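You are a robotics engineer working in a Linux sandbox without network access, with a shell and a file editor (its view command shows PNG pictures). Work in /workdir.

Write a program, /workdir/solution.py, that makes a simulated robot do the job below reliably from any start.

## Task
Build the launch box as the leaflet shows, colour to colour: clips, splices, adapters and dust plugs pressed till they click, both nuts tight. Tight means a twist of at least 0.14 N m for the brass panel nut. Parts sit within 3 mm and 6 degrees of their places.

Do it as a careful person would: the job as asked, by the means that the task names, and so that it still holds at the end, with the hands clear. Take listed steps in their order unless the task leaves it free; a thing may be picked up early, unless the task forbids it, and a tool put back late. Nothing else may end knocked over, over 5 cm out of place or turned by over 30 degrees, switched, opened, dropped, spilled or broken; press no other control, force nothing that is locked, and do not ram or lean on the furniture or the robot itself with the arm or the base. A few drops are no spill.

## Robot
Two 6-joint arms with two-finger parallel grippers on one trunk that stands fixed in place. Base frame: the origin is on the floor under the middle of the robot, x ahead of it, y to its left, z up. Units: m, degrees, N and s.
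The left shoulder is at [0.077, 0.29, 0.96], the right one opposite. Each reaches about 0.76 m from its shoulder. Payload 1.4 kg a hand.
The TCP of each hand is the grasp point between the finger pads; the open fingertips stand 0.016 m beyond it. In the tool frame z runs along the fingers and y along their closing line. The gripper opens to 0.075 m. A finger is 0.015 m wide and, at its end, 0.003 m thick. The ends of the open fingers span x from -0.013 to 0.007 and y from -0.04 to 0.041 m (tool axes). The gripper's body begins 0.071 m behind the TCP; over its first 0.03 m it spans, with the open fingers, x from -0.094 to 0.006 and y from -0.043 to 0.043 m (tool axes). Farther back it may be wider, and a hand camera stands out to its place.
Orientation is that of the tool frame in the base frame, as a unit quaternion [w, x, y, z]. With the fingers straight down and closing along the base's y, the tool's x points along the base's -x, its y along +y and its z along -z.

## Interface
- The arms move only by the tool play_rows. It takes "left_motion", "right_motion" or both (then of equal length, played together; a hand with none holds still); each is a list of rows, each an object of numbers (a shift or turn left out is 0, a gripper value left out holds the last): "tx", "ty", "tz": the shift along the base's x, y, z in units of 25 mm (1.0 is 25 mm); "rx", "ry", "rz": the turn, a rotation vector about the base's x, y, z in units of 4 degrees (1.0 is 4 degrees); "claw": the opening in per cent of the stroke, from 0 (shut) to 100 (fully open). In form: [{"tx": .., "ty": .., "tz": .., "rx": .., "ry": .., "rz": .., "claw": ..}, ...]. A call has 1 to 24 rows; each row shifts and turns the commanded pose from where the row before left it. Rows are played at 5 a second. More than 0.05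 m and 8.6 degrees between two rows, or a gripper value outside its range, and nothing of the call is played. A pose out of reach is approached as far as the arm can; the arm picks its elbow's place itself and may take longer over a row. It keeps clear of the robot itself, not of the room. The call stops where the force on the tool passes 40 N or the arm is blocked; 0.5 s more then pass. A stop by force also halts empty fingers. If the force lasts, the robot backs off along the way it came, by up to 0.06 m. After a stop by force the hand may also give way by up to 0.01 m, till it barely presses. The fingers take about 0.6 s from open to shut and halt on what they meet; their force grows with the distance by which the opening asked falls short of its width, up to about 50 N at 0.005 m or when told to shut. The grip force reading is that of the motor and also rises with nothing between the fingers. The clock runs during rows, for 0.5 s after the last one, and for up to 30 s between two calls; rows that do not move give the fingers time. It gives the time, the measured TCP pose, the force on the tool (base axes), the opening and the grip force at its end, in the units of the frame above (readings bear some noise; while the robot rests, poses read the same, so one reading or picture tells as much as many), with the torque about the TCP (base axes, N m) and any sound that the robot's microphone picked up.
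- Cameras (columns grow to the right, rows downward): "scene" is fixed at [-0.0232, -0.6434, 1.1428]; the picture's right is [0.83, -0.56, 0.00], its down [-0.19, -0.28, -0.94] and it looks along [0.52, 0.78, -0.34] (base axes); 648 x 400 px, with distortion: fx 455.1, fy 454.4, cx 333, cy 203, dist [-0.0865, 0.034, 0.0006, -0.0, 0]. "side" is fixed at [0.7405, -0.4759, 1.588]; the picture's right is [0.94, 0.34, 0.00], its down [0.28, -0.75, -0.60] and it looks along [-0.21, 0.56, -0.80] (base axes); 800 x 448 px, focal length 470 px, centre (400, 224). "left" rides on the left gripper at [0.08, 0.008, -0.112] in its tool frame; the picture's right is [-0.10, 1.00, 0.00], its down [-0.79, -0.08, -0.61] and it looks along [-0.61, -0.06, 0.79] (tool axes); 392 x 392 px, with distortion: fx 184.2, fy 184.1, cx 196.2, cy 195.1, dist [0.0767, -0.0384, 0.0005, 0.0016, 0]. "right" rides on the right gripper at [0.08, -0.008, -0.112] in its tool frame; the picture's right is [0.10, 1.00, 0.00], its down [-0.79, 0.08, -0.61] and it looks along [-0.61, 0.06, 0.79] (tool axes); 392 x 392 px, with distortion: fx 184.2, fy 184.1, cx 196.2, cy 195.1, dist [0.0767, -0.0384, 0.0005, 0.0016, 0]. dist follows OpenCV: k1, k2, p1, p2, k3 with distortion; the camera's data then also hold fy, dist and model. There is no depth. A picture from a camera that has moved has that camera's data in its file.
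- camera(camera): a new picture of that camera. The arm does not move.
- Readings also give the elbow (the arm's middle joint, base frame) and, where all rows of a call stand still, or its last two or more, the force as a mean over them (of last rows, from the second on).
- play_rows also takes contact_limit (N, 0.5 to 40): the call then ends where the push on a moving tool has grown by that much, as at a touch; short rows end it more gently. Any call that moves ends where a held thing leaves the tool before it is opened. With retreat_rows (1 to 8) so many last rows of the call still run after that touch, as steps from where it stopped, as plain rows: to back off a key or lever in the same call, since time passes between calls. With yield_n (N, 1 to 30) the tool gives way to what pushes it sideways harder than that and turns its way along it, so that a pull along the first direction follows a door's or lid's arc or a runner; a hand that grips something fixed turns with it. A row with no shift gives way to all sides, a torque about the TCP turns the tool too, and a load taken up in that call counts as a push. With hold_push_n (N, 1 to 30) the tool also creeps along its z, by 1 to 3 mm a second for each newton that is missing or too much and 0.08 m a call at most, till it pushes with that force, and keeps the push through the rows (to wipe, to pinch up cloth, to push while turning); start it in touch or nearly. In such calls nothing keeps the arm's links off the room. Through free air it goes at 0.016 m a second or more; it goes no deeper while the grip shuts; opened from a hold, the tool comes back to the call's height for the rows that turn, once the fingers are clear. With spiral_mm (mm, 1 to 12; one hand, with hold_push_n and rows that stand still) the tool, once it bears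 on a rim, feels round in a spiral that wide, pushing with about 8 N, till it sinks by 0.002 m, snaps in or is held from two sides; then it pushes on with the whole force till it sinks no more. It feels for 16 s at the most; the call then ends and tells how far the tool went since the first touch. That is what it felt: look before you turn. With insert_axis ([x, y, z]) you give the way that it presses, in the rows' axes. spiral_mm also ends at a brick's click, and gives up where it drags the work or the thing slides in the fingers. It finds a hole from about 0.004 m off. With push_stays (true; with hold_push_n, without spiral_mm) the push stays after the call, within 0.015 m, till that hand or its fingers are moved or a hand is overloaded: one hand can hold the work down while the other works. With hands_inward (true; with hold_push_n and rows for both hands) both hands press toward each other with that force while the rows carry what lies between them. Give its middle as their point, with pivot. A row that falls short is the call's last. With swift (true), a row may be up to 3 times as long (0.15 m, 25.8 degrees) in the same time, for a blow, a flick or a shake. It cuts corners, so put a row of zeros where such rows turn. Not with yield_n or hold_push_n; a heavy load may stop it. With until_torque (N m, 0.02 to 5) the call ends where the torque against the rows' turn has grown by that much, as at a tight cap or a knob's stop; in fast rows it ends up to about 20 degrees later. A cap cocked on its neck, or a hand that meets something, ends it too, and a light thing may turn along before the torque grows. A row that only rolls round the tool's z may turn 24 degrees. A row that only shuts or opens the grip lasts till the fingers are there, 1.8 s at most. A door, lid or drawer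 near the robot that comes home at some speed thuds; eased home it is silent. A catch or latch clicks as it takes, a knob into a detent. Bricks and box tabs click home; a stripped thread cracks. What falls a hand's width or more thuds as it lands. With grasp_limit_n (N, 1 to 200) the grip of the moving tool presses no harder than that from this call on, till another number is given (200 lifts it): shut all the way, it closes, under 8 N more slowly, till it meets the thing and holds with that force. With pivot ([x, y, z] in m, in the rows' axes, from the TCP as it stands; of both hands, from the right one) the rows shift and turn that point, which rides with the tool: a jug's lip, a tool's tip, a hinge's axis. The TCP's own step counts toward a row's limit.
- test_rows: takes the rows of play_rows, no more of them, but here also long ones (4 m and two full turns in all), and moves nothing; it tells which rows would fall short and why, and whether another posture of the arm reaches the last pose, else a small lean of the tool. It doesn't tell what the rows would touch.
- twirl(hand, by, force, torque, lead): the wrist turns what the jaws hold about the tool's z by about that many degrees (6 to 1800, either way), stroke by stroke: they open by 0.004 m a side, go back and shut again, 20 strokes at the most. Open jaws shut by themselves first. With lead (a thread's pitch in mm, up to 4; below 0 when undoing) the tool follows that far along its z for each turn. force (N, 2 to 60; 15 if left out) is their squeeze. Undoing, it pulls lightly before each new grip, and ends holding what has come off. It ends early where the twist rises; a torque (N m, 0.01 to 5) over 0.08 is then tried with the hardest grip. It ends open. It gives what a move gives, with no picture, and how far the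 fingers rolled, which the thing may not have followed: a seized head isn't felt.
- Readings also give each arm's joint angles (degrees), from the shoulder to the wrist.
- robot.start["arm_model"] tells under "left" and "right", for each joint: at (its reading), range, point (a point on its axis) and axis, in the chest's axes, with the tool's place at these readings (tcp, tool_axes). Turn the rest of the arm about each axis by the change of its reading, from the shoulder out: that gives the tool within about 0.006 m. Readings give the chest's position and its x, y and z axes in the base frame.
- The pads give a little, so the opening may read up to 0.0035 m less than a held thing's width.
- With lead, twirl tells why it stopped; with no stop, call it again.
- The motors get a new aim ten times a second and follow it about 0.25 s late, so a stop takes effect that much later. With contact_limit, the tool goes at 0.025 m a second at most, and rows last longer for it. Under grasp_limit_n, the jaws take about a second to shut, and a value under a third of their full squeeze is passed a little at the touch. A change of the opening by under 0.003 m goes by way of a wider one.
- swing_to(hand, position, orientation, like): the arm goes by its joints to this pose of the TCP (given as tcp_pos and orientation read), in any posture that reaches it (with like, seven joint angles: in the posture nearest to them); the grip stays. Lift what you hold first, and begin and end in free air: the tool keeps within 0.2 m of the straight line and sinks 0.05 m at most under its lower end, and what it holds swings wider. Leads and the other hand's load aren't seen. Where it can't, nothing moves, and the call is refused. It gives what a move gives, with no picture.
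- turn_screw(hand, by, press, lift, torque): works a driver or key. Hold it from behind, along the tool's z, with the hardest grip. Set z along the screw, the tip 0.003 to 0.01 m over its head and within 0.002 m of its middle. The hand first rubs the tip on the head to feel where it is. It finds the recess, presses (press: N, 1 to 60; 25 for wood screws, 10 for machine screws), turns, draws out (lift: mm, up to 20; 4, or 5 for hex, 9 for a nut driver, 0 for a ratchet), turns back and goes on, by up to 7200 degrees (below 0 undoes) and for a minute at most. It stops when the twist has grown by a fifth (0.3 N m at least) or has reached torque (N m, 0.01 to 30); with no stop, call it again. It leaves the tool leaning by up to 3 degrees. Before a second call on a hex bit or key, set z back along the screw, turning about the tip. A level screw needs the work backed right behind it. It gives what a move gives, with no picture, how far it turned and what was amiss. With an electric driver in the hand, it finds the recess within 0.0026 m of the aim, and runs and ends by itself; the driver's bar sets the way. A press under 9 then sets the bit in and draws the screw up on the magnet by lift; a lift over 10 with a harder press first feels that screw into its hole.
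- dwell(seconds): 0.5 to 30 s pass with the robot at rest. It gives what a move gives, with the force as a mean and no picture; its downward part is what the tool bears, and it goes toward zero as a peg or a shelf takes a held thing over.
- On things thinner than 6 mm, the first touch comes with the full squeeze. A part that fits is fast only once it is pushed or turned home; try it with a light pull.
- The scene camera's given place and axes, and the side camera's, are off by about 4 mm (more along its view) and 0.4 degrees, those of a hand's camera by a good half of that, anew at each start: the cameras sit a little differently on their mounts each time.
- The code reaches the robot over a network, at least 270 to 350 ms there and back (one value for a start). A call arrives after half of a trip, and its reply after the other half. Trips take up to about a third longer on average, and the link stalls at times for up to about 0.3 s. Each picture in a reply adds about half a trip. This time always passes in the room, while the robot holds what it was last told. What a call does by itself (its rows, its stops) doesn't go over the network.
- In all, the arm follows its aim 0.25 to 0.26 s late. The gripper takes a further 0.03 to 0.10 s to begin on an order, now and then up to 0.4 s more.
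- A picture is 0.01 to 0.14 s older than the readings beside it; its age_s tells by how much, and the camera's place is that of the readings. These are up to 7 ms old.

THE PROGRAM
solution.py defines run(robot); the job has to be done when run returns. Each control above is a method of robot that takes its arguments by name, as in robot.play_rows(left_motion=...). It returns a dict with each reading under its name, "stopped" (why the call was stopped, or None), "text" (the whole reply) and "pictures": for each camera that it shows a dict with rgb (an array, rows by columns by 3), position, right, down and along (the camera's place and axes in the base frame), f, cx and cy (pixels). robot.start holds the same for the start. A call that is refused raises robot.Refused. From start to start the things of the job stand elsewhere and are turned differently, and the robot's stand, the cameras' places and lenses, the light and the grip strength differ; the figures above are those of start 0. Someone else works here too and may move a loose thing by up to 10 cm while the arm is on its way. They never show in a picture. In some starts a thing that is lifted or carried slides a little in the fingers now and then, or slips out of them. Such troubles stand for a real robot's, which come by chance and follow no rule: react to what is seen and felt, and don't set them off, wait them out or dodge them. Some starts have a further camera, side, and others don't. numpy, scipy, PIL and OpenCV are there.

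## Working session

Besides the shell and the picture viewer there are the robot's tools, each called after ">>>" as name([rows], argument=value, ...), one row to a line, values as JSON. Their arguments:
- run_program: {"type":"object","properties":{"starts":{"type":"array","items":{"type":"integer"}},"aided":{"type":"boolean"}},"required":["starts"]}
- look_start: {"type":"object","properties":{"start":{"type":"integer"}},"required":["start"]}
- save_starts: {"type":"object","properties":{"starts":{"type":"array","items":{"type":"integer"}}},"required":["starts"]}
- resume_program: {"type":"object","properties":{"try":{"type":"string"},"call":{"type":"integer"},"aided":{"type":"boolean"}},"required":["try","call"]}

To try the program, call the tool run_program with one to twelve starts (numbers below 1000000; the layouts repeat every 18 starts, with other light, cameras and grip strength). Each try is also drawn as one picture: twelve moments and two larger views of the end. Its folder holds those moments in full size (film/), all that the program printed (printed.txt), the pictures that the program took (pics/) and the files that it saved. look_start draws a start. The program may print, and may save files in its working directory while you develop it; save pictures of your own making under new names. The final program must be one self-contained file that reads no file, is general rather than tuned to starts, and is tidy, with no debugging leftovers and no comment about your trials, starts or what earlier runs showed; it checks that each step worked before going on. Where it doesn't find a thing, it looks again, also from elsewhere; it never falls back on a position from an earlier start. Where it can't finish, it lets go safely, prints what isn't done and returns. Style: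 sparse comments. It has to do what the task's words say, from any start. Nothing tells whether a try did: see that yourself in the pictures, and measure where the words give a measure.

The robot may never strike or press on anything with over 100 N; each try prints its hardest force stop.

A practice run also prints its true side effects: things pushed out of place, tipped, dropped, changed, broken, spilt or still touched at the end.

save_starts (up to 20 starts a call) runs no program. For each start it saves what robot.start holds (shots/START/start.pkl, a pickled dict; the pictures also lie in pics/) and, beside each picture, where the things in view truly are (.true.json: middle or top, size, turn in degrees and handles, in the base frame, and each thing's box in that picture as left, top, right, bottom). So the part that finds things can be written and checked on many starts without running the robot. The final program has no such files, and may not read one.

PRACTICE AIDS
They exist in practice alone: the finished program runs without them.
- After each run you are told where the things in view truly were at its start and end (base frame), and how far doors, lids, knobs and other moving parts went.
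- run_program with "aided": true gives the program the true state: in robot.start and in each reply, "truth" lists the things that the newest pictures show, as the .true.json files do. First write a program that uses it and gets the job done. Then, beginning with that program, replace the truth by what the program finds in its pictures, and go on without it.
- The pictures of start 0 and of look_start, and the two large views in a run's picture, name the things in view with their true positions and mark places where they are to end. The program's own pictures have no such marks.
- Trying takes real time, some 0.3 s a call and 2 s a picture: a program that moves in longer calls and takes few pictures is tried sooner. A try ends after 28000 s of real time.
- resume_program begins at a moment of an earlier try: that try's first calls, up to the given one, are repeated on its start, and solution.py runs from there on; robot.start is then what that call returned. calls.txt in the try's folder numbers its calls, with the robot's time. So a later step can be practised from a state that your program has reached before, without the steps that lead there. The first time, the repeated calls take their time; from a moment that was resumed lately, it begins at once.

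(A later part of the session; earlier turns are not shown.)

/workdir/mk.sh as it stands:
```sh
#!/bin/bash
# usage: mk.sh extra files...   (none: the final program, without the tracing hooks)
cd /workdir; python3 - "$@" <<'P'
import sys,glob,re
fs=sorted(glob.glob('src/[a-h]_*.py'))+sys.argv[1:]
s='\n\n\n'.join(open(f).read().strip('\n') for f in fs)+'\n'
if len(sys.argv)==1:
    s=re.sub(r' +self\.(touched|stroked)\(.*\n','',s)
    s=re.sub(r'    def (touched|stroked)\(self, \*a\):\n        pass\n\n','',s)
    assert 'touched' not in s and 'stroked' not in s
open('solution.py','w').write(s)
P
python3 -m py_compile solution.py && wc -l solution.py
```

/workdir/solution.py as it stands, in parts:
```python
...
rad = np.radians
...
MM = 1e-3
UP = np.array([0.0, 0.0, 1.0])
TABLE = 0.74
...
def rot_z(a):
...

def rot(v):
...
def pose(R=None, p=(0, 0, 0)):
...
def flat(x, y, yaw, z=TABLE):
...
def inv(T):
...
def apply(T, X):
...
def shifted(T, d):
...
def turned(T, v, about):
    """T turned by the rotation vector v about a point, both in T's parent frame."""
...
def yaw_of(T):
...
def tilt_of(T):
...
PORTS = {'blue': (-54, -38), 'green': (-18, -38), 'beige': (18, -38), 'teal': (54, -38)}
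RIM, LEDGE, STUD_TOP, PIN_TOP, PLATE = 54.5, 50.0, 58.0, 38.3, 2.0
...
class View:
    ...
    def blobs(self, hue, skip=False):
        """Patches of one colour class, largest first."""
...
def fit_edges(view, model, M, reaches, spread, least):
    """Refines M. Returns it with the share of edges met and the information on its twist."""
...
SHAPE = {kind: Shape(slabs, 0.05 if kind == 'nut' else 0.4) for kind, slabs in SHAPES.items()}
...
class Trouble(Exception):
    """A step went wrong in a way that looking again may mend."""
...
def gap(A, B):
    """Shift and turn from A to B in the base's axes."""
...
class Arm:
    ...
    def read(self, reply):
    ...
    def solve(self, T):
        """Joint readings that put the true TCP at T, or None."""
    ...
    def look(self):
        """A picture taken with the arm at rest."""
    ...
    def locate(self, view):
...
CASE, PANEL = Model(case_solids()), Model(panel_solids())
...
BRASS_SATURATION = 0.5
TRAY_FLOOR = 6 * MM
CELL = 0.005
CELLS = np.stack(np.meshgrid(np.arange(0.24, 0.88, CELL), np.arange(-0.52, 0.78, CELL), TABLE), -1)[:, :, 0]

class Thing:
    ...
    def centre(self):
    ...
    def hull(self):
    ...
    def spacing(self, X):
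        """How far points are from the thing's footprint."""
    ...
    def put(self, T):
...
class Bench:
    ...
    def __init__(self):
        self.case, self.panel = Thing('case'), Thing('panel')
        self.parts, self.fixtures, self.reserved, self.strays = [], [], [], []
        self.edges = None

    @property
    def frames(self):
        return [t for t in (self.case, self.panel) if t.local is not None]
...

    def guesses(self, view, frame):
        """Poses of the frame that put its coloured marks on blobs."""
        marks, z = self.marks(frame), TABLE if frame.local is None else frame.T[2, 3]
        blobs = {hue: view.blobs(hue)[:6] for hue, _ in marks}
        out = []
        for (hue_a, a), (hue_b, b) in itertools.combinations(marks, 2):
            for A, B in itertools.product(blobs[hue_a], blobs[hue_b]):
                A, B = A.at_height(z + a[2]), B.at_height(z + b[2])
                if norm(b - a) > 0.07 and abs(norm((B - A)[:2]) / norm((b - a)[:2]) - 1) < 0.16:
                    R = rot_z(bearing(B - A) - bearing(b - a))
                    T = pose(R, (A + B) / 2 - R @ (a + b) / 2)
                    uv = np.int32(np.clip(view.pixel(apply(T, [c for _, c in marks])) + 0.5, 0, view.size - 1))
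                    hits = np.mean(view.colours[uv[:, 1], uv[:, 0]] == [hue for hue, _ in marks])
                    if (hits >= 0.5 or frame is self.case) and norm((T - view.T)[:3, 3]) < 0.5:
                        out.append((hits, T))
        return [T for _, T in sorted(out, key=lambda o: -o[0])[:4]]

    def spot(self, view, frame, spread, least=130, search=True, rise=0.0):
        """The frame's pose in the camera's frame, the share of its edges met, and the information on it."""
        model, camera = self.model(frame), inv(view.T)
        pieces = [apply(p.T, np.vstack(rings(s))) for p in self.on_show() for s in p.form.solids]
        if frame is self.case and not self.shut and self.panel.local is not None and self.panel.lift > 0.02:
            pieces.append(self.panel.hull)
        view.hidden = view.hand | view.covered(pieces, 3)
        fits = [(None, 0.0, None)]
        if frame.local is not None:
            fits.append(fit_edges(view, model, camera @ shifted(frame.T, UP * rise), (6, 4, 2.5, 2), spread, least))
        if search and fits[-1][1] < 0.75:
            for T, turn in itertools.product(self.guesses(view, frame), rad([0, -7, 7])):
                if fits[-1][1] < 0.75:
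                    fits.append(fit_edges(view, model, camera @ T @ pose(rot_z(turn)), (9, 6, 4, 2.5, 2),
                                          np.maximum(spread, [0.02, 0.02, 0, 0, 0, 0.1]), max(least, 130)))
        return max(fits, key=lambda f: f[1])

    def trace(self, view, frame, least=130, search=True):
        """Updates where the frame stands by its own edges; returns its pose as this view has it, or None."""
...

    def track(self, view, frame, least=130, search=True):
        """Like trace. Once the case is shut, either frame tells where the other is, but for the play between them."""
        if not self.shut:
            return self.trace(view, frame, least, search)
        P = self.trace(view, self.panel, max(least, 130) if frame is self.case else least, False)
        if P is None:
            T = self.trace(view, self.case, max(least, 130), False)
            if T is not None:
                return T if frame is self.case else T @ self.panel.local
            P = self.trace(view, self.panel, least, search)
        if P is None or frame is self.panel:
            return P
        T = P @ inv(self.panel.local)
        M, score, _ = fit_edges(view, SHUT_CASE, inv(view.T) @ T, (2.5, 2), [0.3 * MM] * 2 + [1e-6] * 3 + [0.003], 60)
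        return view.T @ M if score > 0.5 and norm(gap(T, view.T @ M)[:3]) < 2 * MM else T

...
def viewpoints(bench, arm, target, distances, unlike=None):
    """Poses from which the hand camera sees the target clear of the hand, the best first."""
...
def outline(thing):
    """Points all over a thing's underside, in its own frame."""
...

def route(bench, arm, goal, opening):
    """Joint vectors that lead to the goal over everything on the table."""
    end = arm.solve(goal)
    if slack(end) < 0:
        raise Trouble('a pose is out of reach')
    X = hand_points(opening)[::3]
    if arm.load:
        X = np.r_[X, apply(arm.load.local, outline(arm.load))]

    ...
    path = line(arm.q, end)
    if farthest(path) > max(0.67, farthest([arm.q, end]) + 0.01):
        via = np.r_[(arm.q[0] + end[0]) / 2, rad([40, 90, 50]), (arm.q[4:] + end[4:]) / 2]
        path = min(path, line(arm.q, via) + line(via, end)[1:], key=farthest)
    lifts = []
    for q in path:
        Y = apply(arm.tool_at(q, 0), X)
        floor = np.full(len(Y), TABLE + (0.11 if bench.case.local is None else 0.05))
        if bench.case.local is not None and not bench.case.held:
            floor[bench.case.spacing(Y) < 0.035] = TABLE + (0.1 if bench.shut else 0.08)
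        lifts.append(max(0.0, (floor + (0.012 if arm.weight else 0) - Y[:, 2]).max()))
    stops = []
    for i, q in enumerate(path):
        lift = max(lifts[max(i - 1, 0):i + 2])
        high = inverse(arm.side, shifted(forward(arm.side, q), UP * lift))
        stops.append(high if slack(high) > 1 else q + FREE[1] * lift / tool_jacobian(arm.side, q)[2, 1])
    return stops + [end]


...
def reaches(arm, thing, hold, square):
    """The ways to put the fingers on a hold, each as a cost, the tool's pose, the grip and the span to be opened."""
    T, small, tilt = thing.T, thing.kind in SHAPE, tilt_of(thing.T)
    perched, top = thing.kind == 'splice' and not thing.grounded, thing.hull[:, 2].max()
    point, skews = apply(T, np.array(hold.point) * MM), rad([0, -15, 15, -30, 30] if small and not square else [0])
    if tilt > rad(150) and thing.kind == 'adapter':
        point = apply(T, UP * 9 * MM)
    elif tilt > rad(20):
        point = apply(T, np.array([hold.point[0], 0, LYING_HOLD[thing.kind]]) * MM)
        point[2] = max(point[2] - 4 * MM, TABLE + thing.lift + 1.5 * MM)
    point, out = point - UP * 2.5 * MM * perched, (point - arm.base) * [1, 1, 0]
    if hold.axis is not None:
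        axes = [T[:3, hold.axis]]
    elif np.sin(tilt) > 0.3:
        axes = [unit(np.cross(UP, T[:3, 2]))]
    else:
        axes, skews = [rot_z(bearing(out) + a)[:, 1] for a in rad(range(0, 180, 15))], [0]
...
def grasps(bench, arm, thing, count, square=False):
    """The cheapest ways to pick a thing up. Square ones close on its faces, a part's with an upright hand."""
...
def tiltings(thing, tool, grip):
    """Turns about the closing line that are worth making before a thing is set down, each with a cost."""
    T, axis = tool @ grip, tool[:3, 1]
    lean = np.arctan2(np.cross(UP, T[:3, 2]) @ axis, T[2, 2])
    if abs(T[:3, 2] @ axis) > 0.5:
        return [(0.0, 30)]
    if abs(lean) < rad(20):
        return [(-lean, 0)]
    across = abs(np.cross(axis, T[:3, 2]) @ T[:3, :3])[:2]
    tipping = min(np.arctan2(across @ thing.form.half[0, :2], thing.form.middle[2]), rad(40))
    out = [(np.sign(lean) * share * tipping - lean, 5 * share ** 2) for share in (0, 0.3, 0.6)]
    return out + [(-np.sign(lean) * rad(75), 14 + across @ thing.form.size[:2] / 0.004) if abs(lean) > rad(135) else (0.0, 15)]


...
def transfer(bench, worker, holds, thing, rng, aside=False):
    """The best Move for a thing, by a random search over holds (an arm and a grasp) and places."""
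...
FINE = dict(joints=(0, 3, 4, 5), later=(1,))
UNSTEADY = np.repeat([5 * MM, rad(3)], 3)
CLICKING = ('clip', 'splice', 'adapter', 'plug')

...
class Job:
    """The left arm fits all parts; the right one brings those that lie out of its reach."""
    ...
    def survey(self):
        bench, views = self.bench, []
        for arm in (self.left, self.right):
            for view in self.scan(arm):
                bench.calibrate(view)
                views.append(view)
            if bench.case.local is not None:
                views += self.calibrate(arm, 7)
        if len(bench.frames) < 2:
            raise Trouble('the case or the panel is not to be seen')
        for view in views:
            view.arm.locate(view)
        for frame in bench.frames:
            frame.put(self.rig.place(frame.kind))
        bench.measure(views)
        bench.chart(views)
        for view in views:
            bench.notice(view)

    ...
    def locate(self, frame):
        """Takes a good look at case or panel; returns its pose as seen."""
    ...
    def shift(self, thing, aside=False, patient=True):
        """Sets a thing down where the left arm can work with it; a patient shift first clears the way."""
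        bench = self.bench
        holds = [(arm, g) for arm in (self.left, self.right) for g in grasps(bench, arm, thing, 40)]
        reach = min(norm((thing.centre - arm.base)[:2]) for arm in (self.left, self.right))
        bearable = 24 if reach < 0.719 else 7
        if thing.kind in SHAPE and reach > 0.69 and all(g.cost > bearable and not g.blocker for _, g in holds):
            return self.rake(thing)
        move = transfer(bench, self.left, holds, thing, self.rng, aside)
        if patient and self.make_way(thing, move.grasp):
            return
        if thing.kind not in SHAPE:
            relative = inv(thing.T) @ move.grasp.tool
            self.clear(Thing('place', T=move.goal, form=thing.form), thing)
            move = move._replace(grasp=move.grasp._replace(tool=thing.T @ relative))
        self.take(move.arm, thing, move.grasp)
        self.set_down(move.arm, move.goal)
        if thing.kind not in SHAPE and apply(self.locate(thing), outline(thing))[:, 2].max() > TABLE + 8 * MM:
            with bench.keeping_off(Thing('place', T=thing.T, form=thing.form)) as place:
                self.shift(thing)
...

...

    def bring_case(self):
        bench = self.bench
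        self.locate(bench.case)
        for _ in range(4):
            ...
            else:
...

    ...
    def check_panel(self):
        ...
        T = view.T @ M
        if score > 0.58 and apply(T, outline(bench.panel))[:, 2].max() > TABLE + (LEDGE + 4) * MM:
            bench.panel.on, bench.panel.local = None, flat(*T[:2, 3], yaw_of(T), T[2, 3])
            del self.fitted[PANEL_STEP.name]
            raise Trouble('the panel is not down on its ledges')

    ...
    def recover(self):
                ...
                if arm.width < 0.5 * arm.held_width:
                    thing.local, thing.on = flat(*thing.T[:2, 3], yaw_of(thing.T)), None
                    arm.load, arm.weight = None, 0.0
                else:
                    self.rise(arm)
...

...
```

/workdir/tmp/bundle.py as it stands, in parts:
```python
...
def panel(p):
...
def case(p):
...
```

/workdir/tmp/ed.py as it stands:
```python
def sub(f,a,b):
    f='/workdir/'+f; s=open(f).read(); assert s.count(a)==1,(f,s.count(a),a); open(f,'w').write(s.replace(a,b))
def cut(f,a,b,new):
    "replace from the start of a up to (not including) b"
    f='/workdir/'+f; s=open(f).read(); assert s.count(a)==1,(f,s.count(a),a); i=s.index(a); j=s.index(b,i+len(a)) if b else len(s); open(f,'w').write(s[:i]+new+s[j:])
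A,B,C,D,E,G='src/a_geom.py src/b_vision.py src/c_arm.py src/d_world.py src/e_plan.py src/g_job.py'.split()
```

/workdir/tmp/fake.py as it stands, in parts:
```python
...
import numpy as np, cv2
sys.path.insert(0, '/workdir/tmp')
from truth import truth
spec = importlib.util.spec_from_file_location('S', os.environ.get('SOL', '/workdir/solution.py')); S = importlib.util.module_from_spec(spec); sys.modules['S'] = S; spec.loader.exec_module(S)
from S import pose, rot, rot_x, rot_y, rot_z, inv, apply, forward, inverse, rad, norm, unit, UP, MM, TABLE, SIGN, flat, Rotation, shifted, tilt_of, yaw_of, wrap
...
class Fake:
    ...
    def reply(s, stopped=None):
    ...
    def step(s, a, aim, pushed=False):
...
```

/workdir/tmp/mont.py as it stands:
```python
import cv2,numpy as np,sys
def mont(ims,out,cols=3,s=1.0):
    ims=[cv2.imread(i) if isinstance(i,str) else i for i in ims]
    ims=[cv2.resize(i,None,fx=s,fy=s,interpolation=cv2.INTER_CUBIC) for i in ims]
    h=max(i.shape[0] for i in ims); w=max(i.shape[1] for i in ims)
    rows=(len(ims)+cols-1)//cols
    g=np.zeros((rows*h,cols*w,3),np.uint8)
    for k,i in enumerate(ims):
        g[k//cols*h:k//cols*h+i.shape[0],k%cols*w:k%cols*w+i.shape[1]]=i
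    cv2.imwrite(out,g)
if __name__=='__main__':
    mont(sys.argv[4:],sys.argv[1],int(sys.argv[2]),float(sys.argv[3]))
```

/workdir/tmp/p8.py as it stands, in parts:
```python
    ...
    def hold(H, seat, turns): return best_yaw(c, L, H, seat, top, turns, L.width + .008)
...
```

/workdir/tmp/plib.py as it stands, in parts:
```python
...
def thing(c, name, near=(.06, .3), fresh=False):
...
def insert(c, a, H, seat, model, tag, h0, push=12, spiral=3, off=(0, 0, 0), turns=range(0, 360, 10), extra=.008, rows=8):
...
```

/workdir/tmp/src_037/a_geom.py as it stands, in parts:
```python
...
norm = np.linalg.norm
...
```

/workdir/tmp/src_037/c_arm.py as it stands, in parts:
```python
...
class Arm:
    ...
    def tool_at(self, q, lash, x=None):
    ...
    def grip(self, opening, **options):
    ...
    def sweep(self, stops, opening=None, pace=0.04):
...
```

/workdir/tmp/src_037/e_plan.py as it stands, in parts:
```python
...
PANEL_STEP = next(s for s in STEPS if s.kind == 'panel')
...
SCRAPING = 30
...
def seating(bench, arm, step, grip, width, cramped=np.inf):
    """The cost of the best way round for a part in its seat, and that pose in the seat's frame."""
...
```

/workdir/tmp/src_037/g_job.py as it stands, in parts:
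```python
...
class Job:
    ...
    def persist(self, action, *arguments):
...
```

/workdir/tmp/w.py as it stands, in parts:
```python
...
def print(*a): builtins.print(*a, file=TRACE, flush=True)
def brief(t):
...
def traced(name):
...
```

```bash
cd /workdir/tmp; python3 - <<'E'
from ed import *
sub(D,"""        self.edges = None

    @property
    def frames""","""        self.edges, self.panel_astray = None, False

    @property
    def frames""")
sub(D,'''    def guesses(self, view, frame):
        """Poses of the frame that put its coloured marks on blobs."""
        marks, z = self.marks(frame), TABLE if frame.local is None else frame.T[2, 3]
''','''    def guesses(self, view, frame, z):
        """Level poses of the frame at that height that put its coloured marks on blobs."""
        marks = self.marks(frame)
''')
sub(D,"""            for T, turn in itertools.product(self.guesses(view, frame), rad([0, -7, 7])):
""","""            z = TABLE if frame.local is None else frame.T[2, 3]
            for T, turn in itertools.product(self.guesses(view, frame, z), rad([0, -7, 7])):
""")
sub(D,"self.panel.local is not None and self.panel.lift > 0.02:","self.panel.local is not None and self.panel.hull[:, 2].max() > TABLE + 0.045:")
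sub(D,'''    def track(self, view, frame, least=130, search=True):
        """Like trace. Once the case is shut, either frame tells where the other is, but for the play between them."""
        if not self.shut:
''','''    def trace_aslant(self, view, least, search):
        """Like trace, for a panel that may have come to rest on something."""
        best = self.spot(view, self.panel, UNSTEADY, least, False)
        ports = np.r_[np.mean(list(PORTS.values()), 0), PLATE] * MM
        guesses = [T for z in (0.005, 0.03, 0.055) for T in self.guesses(view, self.panel, TABLE + z)[:2]] if search else []
        for lean, T in itertools.product(rad([[0, 0, 0], [24, 0, 0], [-24, 0, 0], [0, 18, 0], [0, -18, 0]]), guesses):
            if best[1] < 0.8:
                M = inv(view.T) @ T @ turned(np.eye(4), lean, ports)
                best = max(best, fit_edges(view, PANEL, M, (14, 11, 9, 6, 4, 2.5, 2), 6 * UNSTEADY, 130), key=lambda f: f[1])
        if best[1] < 0.62:
            return None
        self.panel.put(view.T @ best[0])
        return self.panel.T

    def track(self, view, frame, least=130, search=True):
        """Like trace. Once the case is shut, either frame tells where the other is, but for the play between them."""
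        if frame is self.panel and self.panel_astray:
            return self.trace_aslant(view, least, search)
        if not self.shut:
''')
sub(G,"UNSTEADY = np.repeat([5 * MM, rad(3)], 3)\n","")
sub(D,"TRAY_FLOOR = 6 * MM\n","TRAY_FLOOR = 6 * MM\nUNSTEADY = np.repeat([5 * MM, rad(3)], 3)\n")
sub(E,"""        if bench.case.local is not None and not bench.case.held:
            floor[bench.case.spacing(Y) < 0.035] = TABLE + (0.1 if bench.shut else 0.08)
""","""        for frame in bench.frames:
            if not frame.held:
                floor = np.maximum(floor, (frame.spacing(Y) < 0.035) * (frame.hull[:, 2].max() + 0.023))
""")
sub(E,"    elif tilt > rad(20):\n        point = apply(T, np.array([hold.point[0]","    elif tilt > rad(20) and small:\n        point = apply(T, np.array([hold.point[0]")
sub(E,"    if abs(lean) < rad(20):\n","    if abs(lean) < rad(20) or thing.kind not in SHAPE:\n")
sub(G,"""    def bring_case(self):
        bench = self.bench
""",'''    def retrieve_panel(self):
        """Gets a panel that has slipped or stuck back on the table."""
        bench = self.bench
        for _ in range(6):
            T = self.locate(bench.panel)
            if overhang(bench.panel, T) < 8 * MM:
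                bench.panel.local, bench.panel_astray = flat(*T[:2, 3], yaw_of(T)), False
                return
            self.shift(bench.panel)
        raise Trouble('the panel does not lie flat')

    def bring_case(self):
        bench = self.bench
        if bench.panel_astray:
            self.retrieve_panel()
''')
sub(G,"apply(self.locate(thing), outline(thing))[:, 2].max() > TABLE + 8 * MM:","overhang(thing, self.locate(thing)) > 8 * MM:")
sub(G,"""        if score > 0.58 and apply(T, outline(bench.panel))[:, 2].max() > TABLE + (LEDGE + 4) * MM:
            bench.panel.on, bench.panel.local = None, flat(*T[:2, 3], yaw_of(T), T[2, 3])
""","""        if score > 0.58 and overhang(bench.panel, T) > (LEDGE + 4) * MM:
            bench.panel.on, bench.panel.local, bench.panel_astray = None, T, True
""")
sub(G,"""                    thing.local, thing.on = flat(*thing.T[:2, 3], yaw_of(thing.T)), None
                    arm.load, arm.weight = None, 0.0
""","""                    fallen = thing is self.bench.panel
                    thing.local, thing.on = flat(*thing.T[:2, 3], yaw_of(thing.T), TABLE + fallen * RIM * MM), None
                    self.bench.panel_astray |= fallen
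                    arm.load, arm.weight = None, 0.0
""")
sub(E,"""def route(bench""",'''def overhang(frame, T):
    """How far above the table the highest corner of a frame's underside is at T."""
    return apply(T, outline(frame))[:, 2].max() - TABLE


def route(bench''')
E
sed -i 's/overhang/raised_by/g' ../src/*.py; grep -n "raised_by\|def raised" ../src/*.py | cut -c1-150
cat > t98.py <<'E'
import sys,time; sys.path.insert(0,'/workdir/tmp')
import os; os.environ['SOL']='/workdir/solution.py'
import fake; from fake import *
from S import *
from mont import mont
r=Fake(5); a=r.arms['left']; a.off*=0; rng=np.random.default_rng(int(sys.argv[1])); job=Job(r); b=job.bench; ims=[]
r.things=[t for t in r.things if t.kind in('case','panel')]
for k in range(24):
    r.case.local=flat(.45,.27,rad(90+rng.uniform(-20,20))); b.case.local=r.case.local
    ang=rng.uniform(-np.pi,np.pi); d=rot_z(ang)[:,0]; tilt=rad(rng.choice([0,10,17,24,30])); yaw=rng.uniform(-np.pi,np.pi)
    R=rot(np.cross(UP,d)*tilt)@rot_z(yaw); c=np.r_[.45,.27,0]+d*rng.uniform(.05,.15)*(1 if tilt else .3)
    T=pose(R,c); X=apply(T,np.array([[x,y,0] for x in np.linspace(-.099,.099,30) for y in np.linspace(-.064,.064,20)]))
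    fl=np.where(b.case.spacing(X)<0,TABLE+.0545,TABLE); T=shifted(T,UP*(fl-X[:,2]).max()); r.panel.local=T
    b.panel.local=flat(*(T[:2,3]+rng.normal(0,.03,2)),yaw+rng.normal(0,.2),TABLE+.0545); b.panel_astray=True
    view=None; res=[]
    for j in range(3):
        V=next(viewpoints(b,job.left,np.r_[b.panel.centre[:2],b.panel.hull[:,2].max()],(.22,.27,.32),view),None)
        if V is None: res.append('noview'); break
        a.q=job.left.solve(V); job.left.read(r.reply()); job.left.lash*=0; view=job.left.look(); t=time.time(); F=b.track(view,b.panel)
        if F is not None: g=gap(T,F); res.append('%s %s %.1fs'%((g[:3]*1e3).round(1),np.degrees(g[3:]).round(1),time.time()-t)); break
        res.append('none %.1fs'%(time.time()-t))
    n=sum(len(grasps(b,arm,b.panel,40)) for arm in (job.left,job.right)); 
    try: m=transfer(b,job.left,[(arm,g) for arm in (job.left,job.right) for g in grasps(b,arm,b.panel,40)],b.panel,job.rng); mv='move %.1f tilt %.0f open %.0f'%(m.cost,np.degrees(tilt_of(m.goal)),m.grasp.opening*1e3)
    except Trouble as e: mv=str(e)
    print(k,round(np.degrees(tilt)),res,n,mv)
E
cd ..; ./mk.sh; cd tmp; OMP_NUM_THREADS=1 python3 t98.py 0
```

```text
../src/b_vision.py:49:def raised(solids, dz):
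../src/e_plan.py:46:def raised_by(frame, T):
../src/g_job.py:351:        if thing.kind not in SHAPE and raised_by(thing, self.locate(thing)) > 8 * MM:
../src/g_job.py:403:            if raised_by(bench.panel, T) < 8 * MM:
../src/g_job.py:635:        if score > 0.58 and raised_by(bench.panel, T) > (LEDGE + 4) * MM:
2627 solution.py
Traceback (most recent call last):
  File "/workdir/tmp/t98.py", line 23, in <module>
    try: m=transfer(b,job.left,[(arm,g) for arm in (job.left,job.right) for g in grasps(b,arm,b.panel,40)],b.panel,job.rng); mv='move %.1f tilt %.0f open %.0f'%(m.cost,np.degrees(tilt_of(m.goal)),m.grasp.opening*1e3)
           ~~~~~~~~^^^^^^^^^^^^^^^^^^^^^^^^^^^^^^^^^^^^^^^^^^^^^^^^^^^^^^^^^^^^^^^^^^^^^^^^^^^^^^^^^^^^^^^^^^^^^^^^^^^^^^^^
  File "/workdir/solution.py", line 1890, in transfer
    spots, costs = places(bench, thing, rng, aside)
                   ~~~~~~^^^^^^^^^^^^^^^^^^^^^^^^^^
  File "/workdir/solution.py", line 1834, in places
    cost = np.where(bench.from_edge(X).min(1) < girth + (0.035 if small else 0.012), np.inf, 0.0)
                    ~~~~~~~~~~~~~~~^^^
  File "/workdir/solution.py", line 1399, in from_edge
    near, left, right = self.edges
    ^^^^^^^^^^^^^^^^^
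TypeError: cannot unpack non-iterable NoneType object
```

```bash
cd /workdir/tmp; sed -i 's/^r.things=\[t for/b.edges=[.3,.74,-.45]; r.things=[t for/' t98.py; OMP_NUM_THREADS=1 python3 t98.py 0
```

```text
0 10 ['[ 0.2  0.4 -2.8] [ 0.1 -0.2 -0. ] 0.1s'] 25 move 1.8 tilt 0 open 29
1 0 ['[-0.1 -0.1 -2.1] [-0.1 -0.3 -0. ] 0.1s'] 54 move 1.3 tilt 0 open 29
2 0 ['[ 0.4 -0.5 -2.1] [-0.2 -0.3 -0. ] 0.1s'] 19 move 1.2 tilt 0 open 29
3 17 ['[-1.6 -0.4 -2.9] [-0.1  0.1  0. ] 0.1s'] 13 move 3.1 tilt 0 open 29
4 30 ['[-2.1  1.2 -2.7] [0.2 0.1 0. ] 0.1s'] 51 move 4.3 tilt 0 open 75
5 0 ['[ 0.3  0.3 -2.7] [ 0.1 -0.2  0. ] 0.1s'] 50 move 1.3 tilt 0 open 29
6 24 ['[ 0.4  2.  -2.4] [ 0.5 -0.4  0. ] 0.1s'] 32 move 3.2 tilt 0 open 29
7 24 ['none 0.0s', '[-1.6  1.1 -2.8] [ 0.3  0.1 -0. ] 0.1s'] 26 move 3.7 tilt 0 open 75
8 30 ['[-0.4 -0.1 -2.4] [0.2 0.1 0.1] 0.1s'] 15 move 3.4 tilt 0 open 29
9 0 ['[ 0.3  0.2 -2.3] [ 0.1 -0.2 -0. ] 0.1s'] 19 move 1.3 tilt 0 open 29
10 0 ['[ 0.4 -0.  -2.3] [ 0.  -0.3 -0. ] 0.1s'] 60 move 1.4 tilt 0 open 29
11 17 ['[ 0.  -0.  -2.8] [-0.  -0.1 -0. ] 0.1s'] 18 move 2.6 tilt 0 open 29
12 0 ['[-0.2 -0.7 -2.1] [-0.2 -0.1  0.1] 0.1s'] 61 move 1.2 tilt 0 open 29
13 30 ['[ 0.4  0.9 -2.9] [ 0.3 -0.2  0. ] 0.1s'] 16 move 1.8 tilt 0 open 29
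14 30 ['[-0.1 -0.3 -1.8] [-0.  -0.3  0. ] 0.1s'] 11 move 2.4 tilt 0 open 29
15 24 ['[ 0.5 -1.2 -2. ] [-0.2 -0.3  0.1] 0.1s'] 33 move 2.9 tilt 0 open 29
16 24 ['[-1.3  0.6 -3.8] [ 0.2 -0.2  0. ] 0.1s'] 5 move 4.2 tilt 0 open 75
17 10 ['none 0.0s', 'none 0.0s', 'none 0.0s'] 21 move 1.3 tilt 0 open 29
18 0 ['[-0.2 -0.4 -2. ] [ 0.  -0.1  0. ] 0.1s'] 56 move 1.3 tilt 0 open 29
19 17 ['[ 0.3 -1.4 -2. ] [-0.4 -0.4  0. ] 0.1s'] 16 move 1.9 tilt 0 open 29
20 30 ['[ 0.2  0.1 -2.3] [ 0.1 -0.3 -0. ] 0.1s'] 28 move 4.0 tilt 0 open 75
21 24 ['[-1.7  0.2 -3.2] [ 0.1  0.1 -0. ] 0.1s'] 6 move 1.8 tilt 0 open 29
22 24 ['[-1.8 -0.2 -2.7] [-0.   0.2  0.1] 0.1s'] 8 move 1.4 tilt 0 open 29
23 10 ['[-0.2  0.1 -2.4] [ 0.  -0.3 -0. ] 0.1s'] 20 move 1.5 tilt 0 open 29
```

```bash
cd /workdir/tmp; python3 - <<'E'
from ed import *
sub(D,"for z in (0.005, 0.03, 0.055) for","for z in (0.005, 0.03, 0.055, 0.075) for")
E
cat > drop.py <<'E'
DROPS = []
traced('retrieve_panel')
_fit = Job.fit
def dropping_fit(job, step):
    if step.kind == 'panel' and len(DROPS) < 3:
        arm = job.left; thing = arm.load; rng = np.random.default_rng(int(abs(arm.q[0]) * 1e6))
        seat = seating(job.bench, arm, step, thing.local, arm.width, SCRAPING)[1]
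        stops = route(job.bench, arm, shifted(job.bench.case.T @ seat, UP * .028) @ inv(thing.local), arm.width)
        P = np.array([(arm.tool_at(q, 0) @ thing.local)[:3, 3] for q in stops]); want = [.15, .11, .06][len(DROPS)] + rng.uniform(-.02, .02)
        fine = np.linspace(0, len(stops) - 1, 200); Q = np.array([np.interp(fine, range(len(stops)), c) for c in np.array(stops).T]).T
        d = np.array([norm((arm.tool_at(q, 0) @ thing.local - job.bench.case.T)[:2, 3]) for q in Q]); k = int(np.argmax(d < want))
        sag = (arm.lag - arm.stiction)[:, 0]
        arm.sweep([q + sag for q in stops[:int(fine[k]) + 1] + [Q[k]]], None, .03)
        DROPS.append(1); print('DROP at', brief(thing), 'd %.0f' % (d[k] * 1e3))
        arm.grip(.05); arm.grip(0)
        raise Trouble('the panel has slipped out')
    return _fit(job, step)
Job.fit = dropping_fit
def PLAN(job):
    job.persist(job.survey); job.persist(job.prepare); job.persist(job.do, PANEL_STEP); print('PANEL DONE')
MAXT[:] = [12, 1200]
E
cd ..; ./mk.sh tmp/dev.py tmp/w.py tmp/drop.py
```

```text
2796 solution.py
```

>>> run_program(starts=[308,310,313,314,316,319], aided=true)

```text
start 308: the program ran to its end; ended at 747 s after 495 calls; force stops 0; side effects: none; picture: runs/038_start308/film.png
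truly, at the start (base frame, m): launch case middle [0.551, 0.071, 0.769], turned 2.0 degrees; yellow launch spool middle [0.404, 0.229, 0.753], turned 57.0 degrees; orange launch spool middle [0.39, 0.122, 0.753], turned 104.0 degrees; port panel middle [0.535, 0.314, 0.754], turned -94.0 degrees; hub clip middle [0.395, 0.039, 0.746], turned -119.0 degrees; hub clip middle [0.325, 0.111, 0.746], turned -178.0 degrees; mechanical splice middle [0.429, -0.042, 0.743], turned -83.0 degrees; mechanical splice middle [0.535, -0.051, 0.743], turned -159.0 degrees; brass panel nut middle [0.615, -0.097, 0.749], turned 140.0 degrees; brass panel nut middle [0.407, -0.187, 0.749], turned -49.0 degrees; blue panel adapter middle [0.392, -0.319, 0.753], turned 72.0 degrees; blue dust plug middle [0.637, -0.216, 0.75], turned -139.0 degrees; green panel adapter middle [0.505, -0.396, 0.753], turned 102.0 degrees; green dust plug middle [0.428, -0.139, 0.75], turned 100.0 degrees; beige panel adapter middle [0.365, -0.244, 0.753], turned 136.0 degrees; beige dust plug middle [0.395, -0.366, 0.75], turned 57.0 degrees
truly, at the end (base frame, m): launch case middle [0.442, 0.427, 0.769], turned -68.0 degrees; yellow launch spool middle [0.403, 0.229, 0.753], turned 56.0 degrees; orange launch spool middle [0.39, 0.122, 0.753], turned 104.0 degrees; port panel middle [0.441, 0.428, 0.804], turned -68.0 degrees; hub clip middle [0.395, 0.039, 0.746], turned -119.0 degrees; hub clip middle [0.325, 0.111, 0.746], turned -178.0 degrees; mechanical splice middle [0.429, -0.042, 0.743], turned -83.0 degrees; mechanical splice middle [0.535, -0.051, 0.743], turned -159.0 degrees; brass panel nut middle [0.615, -0.097, 0.749], turned 140.0 degrees; brass panel nut middle [0.407, -0.187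, 0.749], turned -49.0 degrees; blue panel adapter middle [0.392, -0.319, 0.753], turned 72.0 degrees; blue dust plug middle [0.637, -0.216, 0.75], turned -139.0 degrees; green panel adapter middle [0.505, -0.396, 0.753], turned 102.0 degrees; green dust plug middle [0.428, -0.139, 0.75], turned 100.0 degrees; beige panel adapter middle [0.365, -0.244, 0.753], turned 136.0 degrees; beige dust plug middle [0.395, -0.366, 0.75], turned 57.0 degrees
troubles 5 last panel

start 310: the program ran to its end; ended at 698 s after 478 calls; force stops 0; side effects: none; picture: runs/038_start310/film.png
truly, at the start (base frame, m): launch case middle [0.533, 0.164, 0.769], turned 64.0 degrees; yellow launch spool middle [0.41, 0.503, 0.753], turned -47.0 degrees; orange launch spool middle [0.388, 0.345, 0.753], turned -89.0 degrees; port panel middle [0.582, 0.413, 0.754], turned -159.0 degrees; hub clip middle [0.35, 0.426, 0.746], turned 37.0 degrees; hub clip middle [0.37, -0.058, 0.746], turned 74.0 degrees; mechanical splice middle [0.363, 0.256, 0.743], turned 145.0 degrees; mechanical splice middle [0.436, -0.042, 0.743], turned -73.0 degrees; brass panel nut middle [0.394, -0.005, 0.749], turned -80.0 degrees; brass panel nut middle [0.651, -0.174, 0.749], turned -45.0 degrees; blue panel adapter middle [0.431, -0.207, 0.753], turned -176.0 degrees; blue dust plug middle [0.345, 0.002, 0.75], turned 23.0 degrees; green panel adapter middle [0.439, -0.164, 0.753], turned -172.0 degrees; green dust plug middle [0.689, -0.179, 0.75], turned -97.0 degrees; beige panel adapter middle [0.503, -0.209, 0.753], turned 62.0 degrees; beige dust plug middle [0.55, -0.063, 0.757], turned 100.0 degrees
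truly, at the end (base frame, m): launch case middle [0.442, 0.258, 0.769], turned 111.0 degrees; yellow launch spool middle [0.41, 0.503, 0.753], turned -47.0 degrees; orange launch spool middle [0.356, 0.588, 0.753], turned -7.0 degrees; port panel middle [0.442, 0.257, 0.804], turned 111.0 degrees; hub clip middle [0.35, 0.426, 0.746], turned 37.0 degrees; hub clip middle [0.37, -0.058, 0.746], turned 74.0 degrees; mechanical splice middle [0.414, 0.412, 0.744], turned -92.0 degrees; mechanical splice middle [0.436, -0.042, 0.743], turned -73.0 degrees; brass panel nut middle [0.394, -0.005, 0.749], turned -80.0 degrees; brass panel nut middle [0.651, -0.174, 0.749], turned -45.0 degrees; blue panel adapter middle [0.431, -0.207, 0.753], turned -176.0 degrees; blue dust plug middle [0.345, 0.002, 0.75], turned 23.0 degrees; green panel adapter middle [0.439, -0.164, 0.753], turned -172.0 degrees; green dust plug middle [0.689, -0.179, 0.75], turned -97.0 degrees; beige panel adapter middle [0.503, -0.209, 0.753], turned 62.0 degrees; beige dust plug middle [0.55, -0.063, 0.757], turned 100.0 degrees
troubles 4 last panel

start 313: the program ran to its end; ended at 680 s after 412 calls; force stops 0; side effects: launch panel is still touched; picture: runs/038_start313/film.png
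truly, at the start (base frame, m): launch case middle [0.502, 0.205, 0.769], turned -89.0 degrees; yellow launch spool middle [0.43, 0.647, 0.753], turned -122.0 degrees; orange launch spool middle [0.361, 0.471, 0.753], turned -97.0 degrees; port panel middle [0.551, 0.443, 0.754], turned -5.0 degrees; hub clip middle [0.363, 0.256, 0.746], turned 40.0 degrees; hub clip middle [0.664, 0.217, 0.746], turned 31.0 degrees; mechanical splice middle [0.665, 0.222, 0.756], turned 119.0 degrees; mechanical splice middle [0.596, -0.039, 0.743], turned 151.0 degrees; brass panel nut middle [0.4, -0.072, 0.749], turned -35.0 degrees; brass panel nut middle [0.407, -0.172, 0.749], turned -106.0 degrees; blue panel adapter middle [0.369, -0.023, 0.753], turned -95.0 degrees; blue dust plug middle [0.684, 0.073, 0.75], turned 165.0 degrees; green panel adapter middle [0.368, 0.065, 0.753], turned -82.0 degrees; green dust plug middle [0.507, 0.058, 0.75], turned 160.0 degrees; beige panel adapter middle [0.613, -0.105, 0.753], turned 135.0 degrees; beige dust plug middle [0.61, 0.332, 0.75], turned -160.0 degrees
truly, at the end (base frame, m): launch case middle [0.476, 0.244, 0.769], turned -85.0 degrees; yellow launch spool middle [0.43, 0.647, 0.753], turned -122.0 degrees; orange launch spool middle [0.361, 0.471, 0.753], turned -97.0 degrees; port panel middle [0.532, 0.393, 0.787], turned -25.0 degrees; hub clip middle [0.363, 0.256, 0.746], turned 40.0 degrees; hub clip middle [0.664, 0.217, 0.746], turned 31.0 degrees; mechanical splice middle [0.665, 0.222, 0.756], turned 119.0 degrees; mechanical splice middle [0.596, -0.039, 0.743], turned 151.0 degrees; brass panel nut middle [0.4, -0.072, 0.749], turned -35.0 degrees; brass panel nut middle [0.407, -0.172, 0.749],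 turned -106.0 degrees; blue panel adapter middle [0.369, -0.023, 0.753], turned -95.0 degrees; blue dust plug middle [0.684, 0.073, 0.75], turned 165.0 degrees; green panel adapter middle [0.368, 0.065, 0.753], turned -82.0 degrees; beige panel adapter middle [0.613, -0.105, 0.753], turned 135.0 degrees; beige dust plug middle [0.61, 0.332, 0.75], turned -160.0 degrees; teal panel adapter middle [0.504, -0.164, 0.753], turned 171.0 degrees
solution.py:2682: RuntimeWarning: invalid value encountered in arccos
  args = ' '.join(x.name if isinstance(x, Step) else brief(x) if isinstance(x, Thing) else x.side if isinstance(x, Arm) else 'G(c%.1f p%.0f o%.0f)' % (x.cost, deg(np.arccos(-x.tool[2, 2])), x.opening * 1e3) if isinstance(x, Grasp) else '' for x in a)
troubles 12 last panel

start 314: the program ran to its end; ended at 699 s after 426 calls; force stops 0; side effects: none; picture: runs/038_start314/film.png
truly, at the start (base frame, m): launch case middle [0.539, 0.146, 0.769], turned 172.0 degrees; yellow launch spool middle [0.422, 0.287, 0.753], turned -55.0 degrees; orange launch spool middle [0.342, 0.411, 0.753], turned 0.0 degrees; port panel middle [0.51, 0.422, 0.754], turned -178.0 degrees; hub clip middle [0.336, -0.033, 0.746], turned -28.0 degrees; hub clip middle [0.456, -0.004, 0.746], turned 0.0 degrees; mechanical splice middle [0.344, 0.132, 0.743], turned 33.0 degrees; mechanical splice middle [0.448, -0.265, 0.743], turned -165.0 degrees; brass panel nut middle [0.358, -0.103, 0.749], turned 173.0 degrees; brass panel nut middle [0.596, -0.162, 0.749], turned -102.0 degrees; blue panel adapter middle [0.38, 0.214, 0.753], turned -138.0 degrees; blue dust plug middle [0.381, -0.034, 0.75], turned 67.0 degrees; green panel adapter middle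 [0.566, 0.009, 0.753], turned -170.0 degrees; green dust plug middle [0.298, -0.094, 0.75], turned -167.0 degrees; beige panel adapter middle [0.634, -0.094, 0.753], turned 116.0 degrees; beige dust plug middle [0.493, 0.005, 0.75], turned 69.0 degrees
truly, at the end (base frame, m): launch case middle [0.474, 0.211, 0.769], turned -101.0 degrees; yellow launch spool middle [0.363, 0.544, 0.753], turned 81.0 degrees; orange launch spool middle [0.342, 0.411, 0.753], turned 0.0 degrees; port panel middle [0.474, 0.211, 0.804], turned -101.0 degrees; hub clip middle [0.336, -0.033, 0.746], turned -28.0 degrees; hub clip middle [0.456, -0.004, 0.746], turned 0.0 degrees; mechanical splice middle [0.344, 0.132, 0.743], turned 33.0 degrees; mechanical splice middle [0.448, -0.265, 0.743], turned -165.0 degrees; brass panel nut middle [0.358, -0.103, 0.749], turned 173.0 degrees; brass panel nut middle [0.596, -0.162, 0.749], turned -102.0 degrees; blue panel adapter middle [0.38, 0.214, 0.753], turned -138.0 degrees; blue dust plug middle [0.381, -0.034, 0.75], turned 67.0 degrees; green panel adapter middle [0.566, 0.009, 0.753], turned -170.0 degrees; green dust plug middle [0.298, -0.094, 0.75], turned -167.0 degrees; beige panel adapter middle [0.634, -0.094, 0.753], turned 116.0 degrees; beige dust plug middle [0.493, 0.005, 0.75], turned 69.0 degrees
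troubles 5 last panel

start 316: the program ran to its end; ended at 694 s after 456 calls; force stops 0; side effects: none; picture: runs/038_start316/film.png
truly, at the start (base frame, m): launch case middle [0.493, 0.204, 0.769], turned 91.0 degrees; yellow launch spool middle [0.429, 0.589, 0.753], turned 175.0 degrees; orange launch spool middle [0.374, 0.364, 0.753], turned -128.0 degrees; port panel middle [0.558, 0.411, 0.754], turned -3.0 degrees; hub clip middle [0.305, 0.307, 0.746], turned -1.0 degrees; hub clip middle [0.376, 0.221, 0.746], turned -62.0 degrees; mechanical splice middle [0.434, -0.064, 0.743], turned 128.0 degrees; brass panel nut middle [0.331, 0.059, 0.749], turned 21.0 degrees; brass panel nut middle [0.358, 0.274, 0.749], turned 28.0 degrees; blue panel adapter middle [0.628, -0.011, 0.753], turned 164.0 degrees; blue dust plug middle [0.501, -0.018, 0.757], turned -85.0 degrees; green panel adapter middle [0.529, -0.21, 0.753], turned -180.0 degrees; green dust plug middle [0.53, -0.138, 0.75], turned -104.0 degrees; beige panel adapter middle [0.597, 0.067, 0.753], turned -168.0 degrees; beige dust plug middle [0.459, -0.149, 0.75], turned -142.0 degrees; teal panel adapter middle [0.573, -0.111, 0.753], turned -157.0 degrees
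truly, at the end (base frame, m): launch case middle [0.429, 0.405, 0.769], turned 105.0 degrees; yellow launch spool middle [0.429, 0.589, 0.753], turned 175.0 degrees; orange launch spool middle [0.354, 0.557, 0.753], turned -8.0 degrees; port panel middle [0.429, 0.405, 0.804], turned 105.0 degrees; hub clip middle [0.305, 0.307, 0.746], turned -1.0 degrees; hub clip middle [0.376, 0.221, 0.746], turned -62.0 degrees; mechanical splice middle [0.434, -0.064, 0.743], turned 128.0 degrees; mechanical splice middle [0.603, 0.213, 0.743], turned 140.0 degrees; brass panel nut middle [0.331, 0.059, 0.749], turned 21.0 degrees; brass panel nut middle [0.358, 0.274, 0.749], turned 28.0 degrees; blue panel adapter middle [0.628, -0.011, 0.753], turned 164.0 degrees; blue dust plug middle [0.501, -0.018, 0.757], turned -85.0 degrees; green panel adapter middle [0.529, -0.21, 0.753], turned -180.0 degrees; green dust plug middle [0.53, -0.138, 0.75], turned -104.0 degrees; beige panel adapter middle [0.597, 0.067, 0.753], turned -168.0 degrees; beige dust plug middle [0.459, -0.149, 0.75], turned -142.0 degrees
solution.py:2682: RuntimeWarning: invalid value encountered in arccos
  args = ' '.join(x.name if isinstance(x, Step) else brief(x) if isinstance(x, Thing) else x.side if isinstance(x, Arm) else 'G(c%.1f p%.0f o%.0f)' % (x.cost, deg(np.arccos(-x.tool[2, 2])), x.opening * 1e3) if isinstance(x, Grasp) else '' for x in a)
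troubles 6 last panel

start 319: the program ran to its end; ended at 563 s after 367 calls; force stops 0; side effects: none; picture: runs/038_start319/film.png
truly, at the start (base frame, m): launch case middle [0.571, 0.042, 0.769], turned 69.0 degrees; yellow launch spool middle [0.411, 0.316, 0.753], turned 31.0 degrees; orange launch spool middle [0.355, 0.145, 0.753], turned -29.0 degrees; port panel middle [0.616, 0.367, 0.754], turned 119.0 degrees; hub clip middle [0.434, -0.064, 0.746], turned -174.0 degrees; hub clip middle [0.339, 0.247, 0.746], turned 76.0 degrees; mechanical splice middle [0.533, -0.112, 0.743], turned 48.0 degrees; mechanical splice middle [0.642, -0.18, 0.743], turned -44.0 degrees; brass panel nut middle [0.335, -0.173, 0.749], turned 19.0 degrees; brass panel nut middle [0.433, -0.121, 0.749], turned -175.0 degrees; blue panel adapter middle [0.515, -0.157, 0.759], turned 92.0 degrees; blue dust plug middle [0.47, -0.361, 0.75], turned 147.0 degrees; green panel adapter middle [0.375, -0.344, 0.753], turned -73.0 degrees; green dust plug middle [0.347, -0.21, 0.75], turned -105.0 degrees; beige panel adapter middle [0.645, -0.244, 0.753], turned -149.0 degrees; beige dust plug middle [0.381, -0.172, 0.75], turned 114.0 degrees
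truly, at the end (base frame, m): launch case middle [0.411, 0.478, 0.769], turned 102.0 degrees; yellow launch spool middle [0.411, 0.316, 0.753], turned 31.0 degrees; orange launch spool middle [0.355, 0.145, 0.753], turned -29.0 degrees; port panel middle [0.411, 0.477, 0.804], turned 102.0 degrees; hub clip middle [0.434, -0.064, 0.746], turned -174.0 degrees; hub clip middle [0.339, 0.247, 0.746], turned 76.0 degrees; mechanical splice middle [0.533, -0.112, 0.743], turned 48.0 degrees; mechanical splice middle [0.642, -0.18, 0.743], turned -44.0 degrees; brass panel nut middle [0.335, -0.173, 0.749], turned 19.0 degrees; brass panel nut middle [0.433, -0.121, 0.749], turned -175.0 degrees; blue panel adapter middle [0.515, -0.157, 0.759], turned 92.0 degrees; blue dust plug middle [0.47, -0.361, 0.75], turned 147.0 degrees; green panel adapter middle [0.375, -0.344, 0.753], turned -73.0 degrees; green dust plug middle [0.347, -0.21, 0.75], turned -105.0 degrees; beige panel adapter middle [0.645, -0.244, 0.753], turned -149.0 degrees; beige dust plug middle [0.381, -0.172, 0.75], turned 114.0 degrees
solution.py:2682: RuntimeWarning: invalid value encountered in arccos
  args = ' '.join(x.name if isinstance(x, Step) else brief(x) if isinstance(x, Thing) else x.side if isinstance(x, Arm) else 'G(c%.1f p%.0f o%.0f)' % (x.cost, deg(np.arccos(-x.tool[2, 2])), x.opening * 1e3) if isinstance(x, Grasp) else '' for x in a)
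troubles 3 last panel
```

```bash
cd /workdir; ls runs | tail -8; cp tmp/final_037.py solution.py; wc -l solution.py; for s in 313; do grep -B1 -E "Trying again|Giving up|Not done|ENOUGH|Traceback|DROP|  !.*(force|thud|crack|pop)" runs/038_start$s/trace.txt | cut -c1-175; done
```

```text
037_start210
037_start211
038_start308
038_start310
038_start313
038_start314
038_start316
038_start319
2589 solution.py
            -> width 13.6 grip [ 0.81  0.01 -0.86  0.12  0.19 -0.54]
DROP at panel/None(533,391,88.1 y-24 t3) d 152
Trying again: the panel has slipped out.
--
            weak panel 0.61 pic 61
Trying again: the panel is not where it was.
--
  265 #163     take left panel/None(536,401,-0.9 y-29 t32) G(c5.0 p20 o29)
Trying again: the fingers have missed the panel.
--
  402 #241     take left panel/None(534,397,-1.2 y-29 t32) G(c6.3 p43 o29)
Trying again: the fingers have missed the panel.
--
  423 #255     take left panel/None(533,396,-0.9 y-29 t33) G(c7.4 pnan o29)
Trying again: the fingers have missed the panel.
--
            weak panel 0.60 pic 100
Trying again: the panel is not where it was.
--
            weak panel 0.57 pic 125
Trying again: the panel is not where it was.
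--
  578 #345     take left panel/None(533,395,0.3 y-29 t32) G(c12.7 p36 o29)
Trying again: the fingers have missed the panel.
--
  599 #358     take left panel/None(531,393,-0.9 y-28 t33) G(c12.2 p10 o29)
Trying again: the fingers have missed the panel.
--
            weak panel 0.58 pic 136
Trying again: the panel is not where it was.
--
  640 #384     take left panel/None(531,394,-0.3 y-28 t32) G(c19.1 p10 o29)
Trying again: the fingers have missed the panel.
--
  665 #402     take left panel/None(531,393,-1.2 y-25 t33) G(c20.0 p36 o29)
Giving up: the fingers have missed the panel.
Traceback (most recent call last):
```

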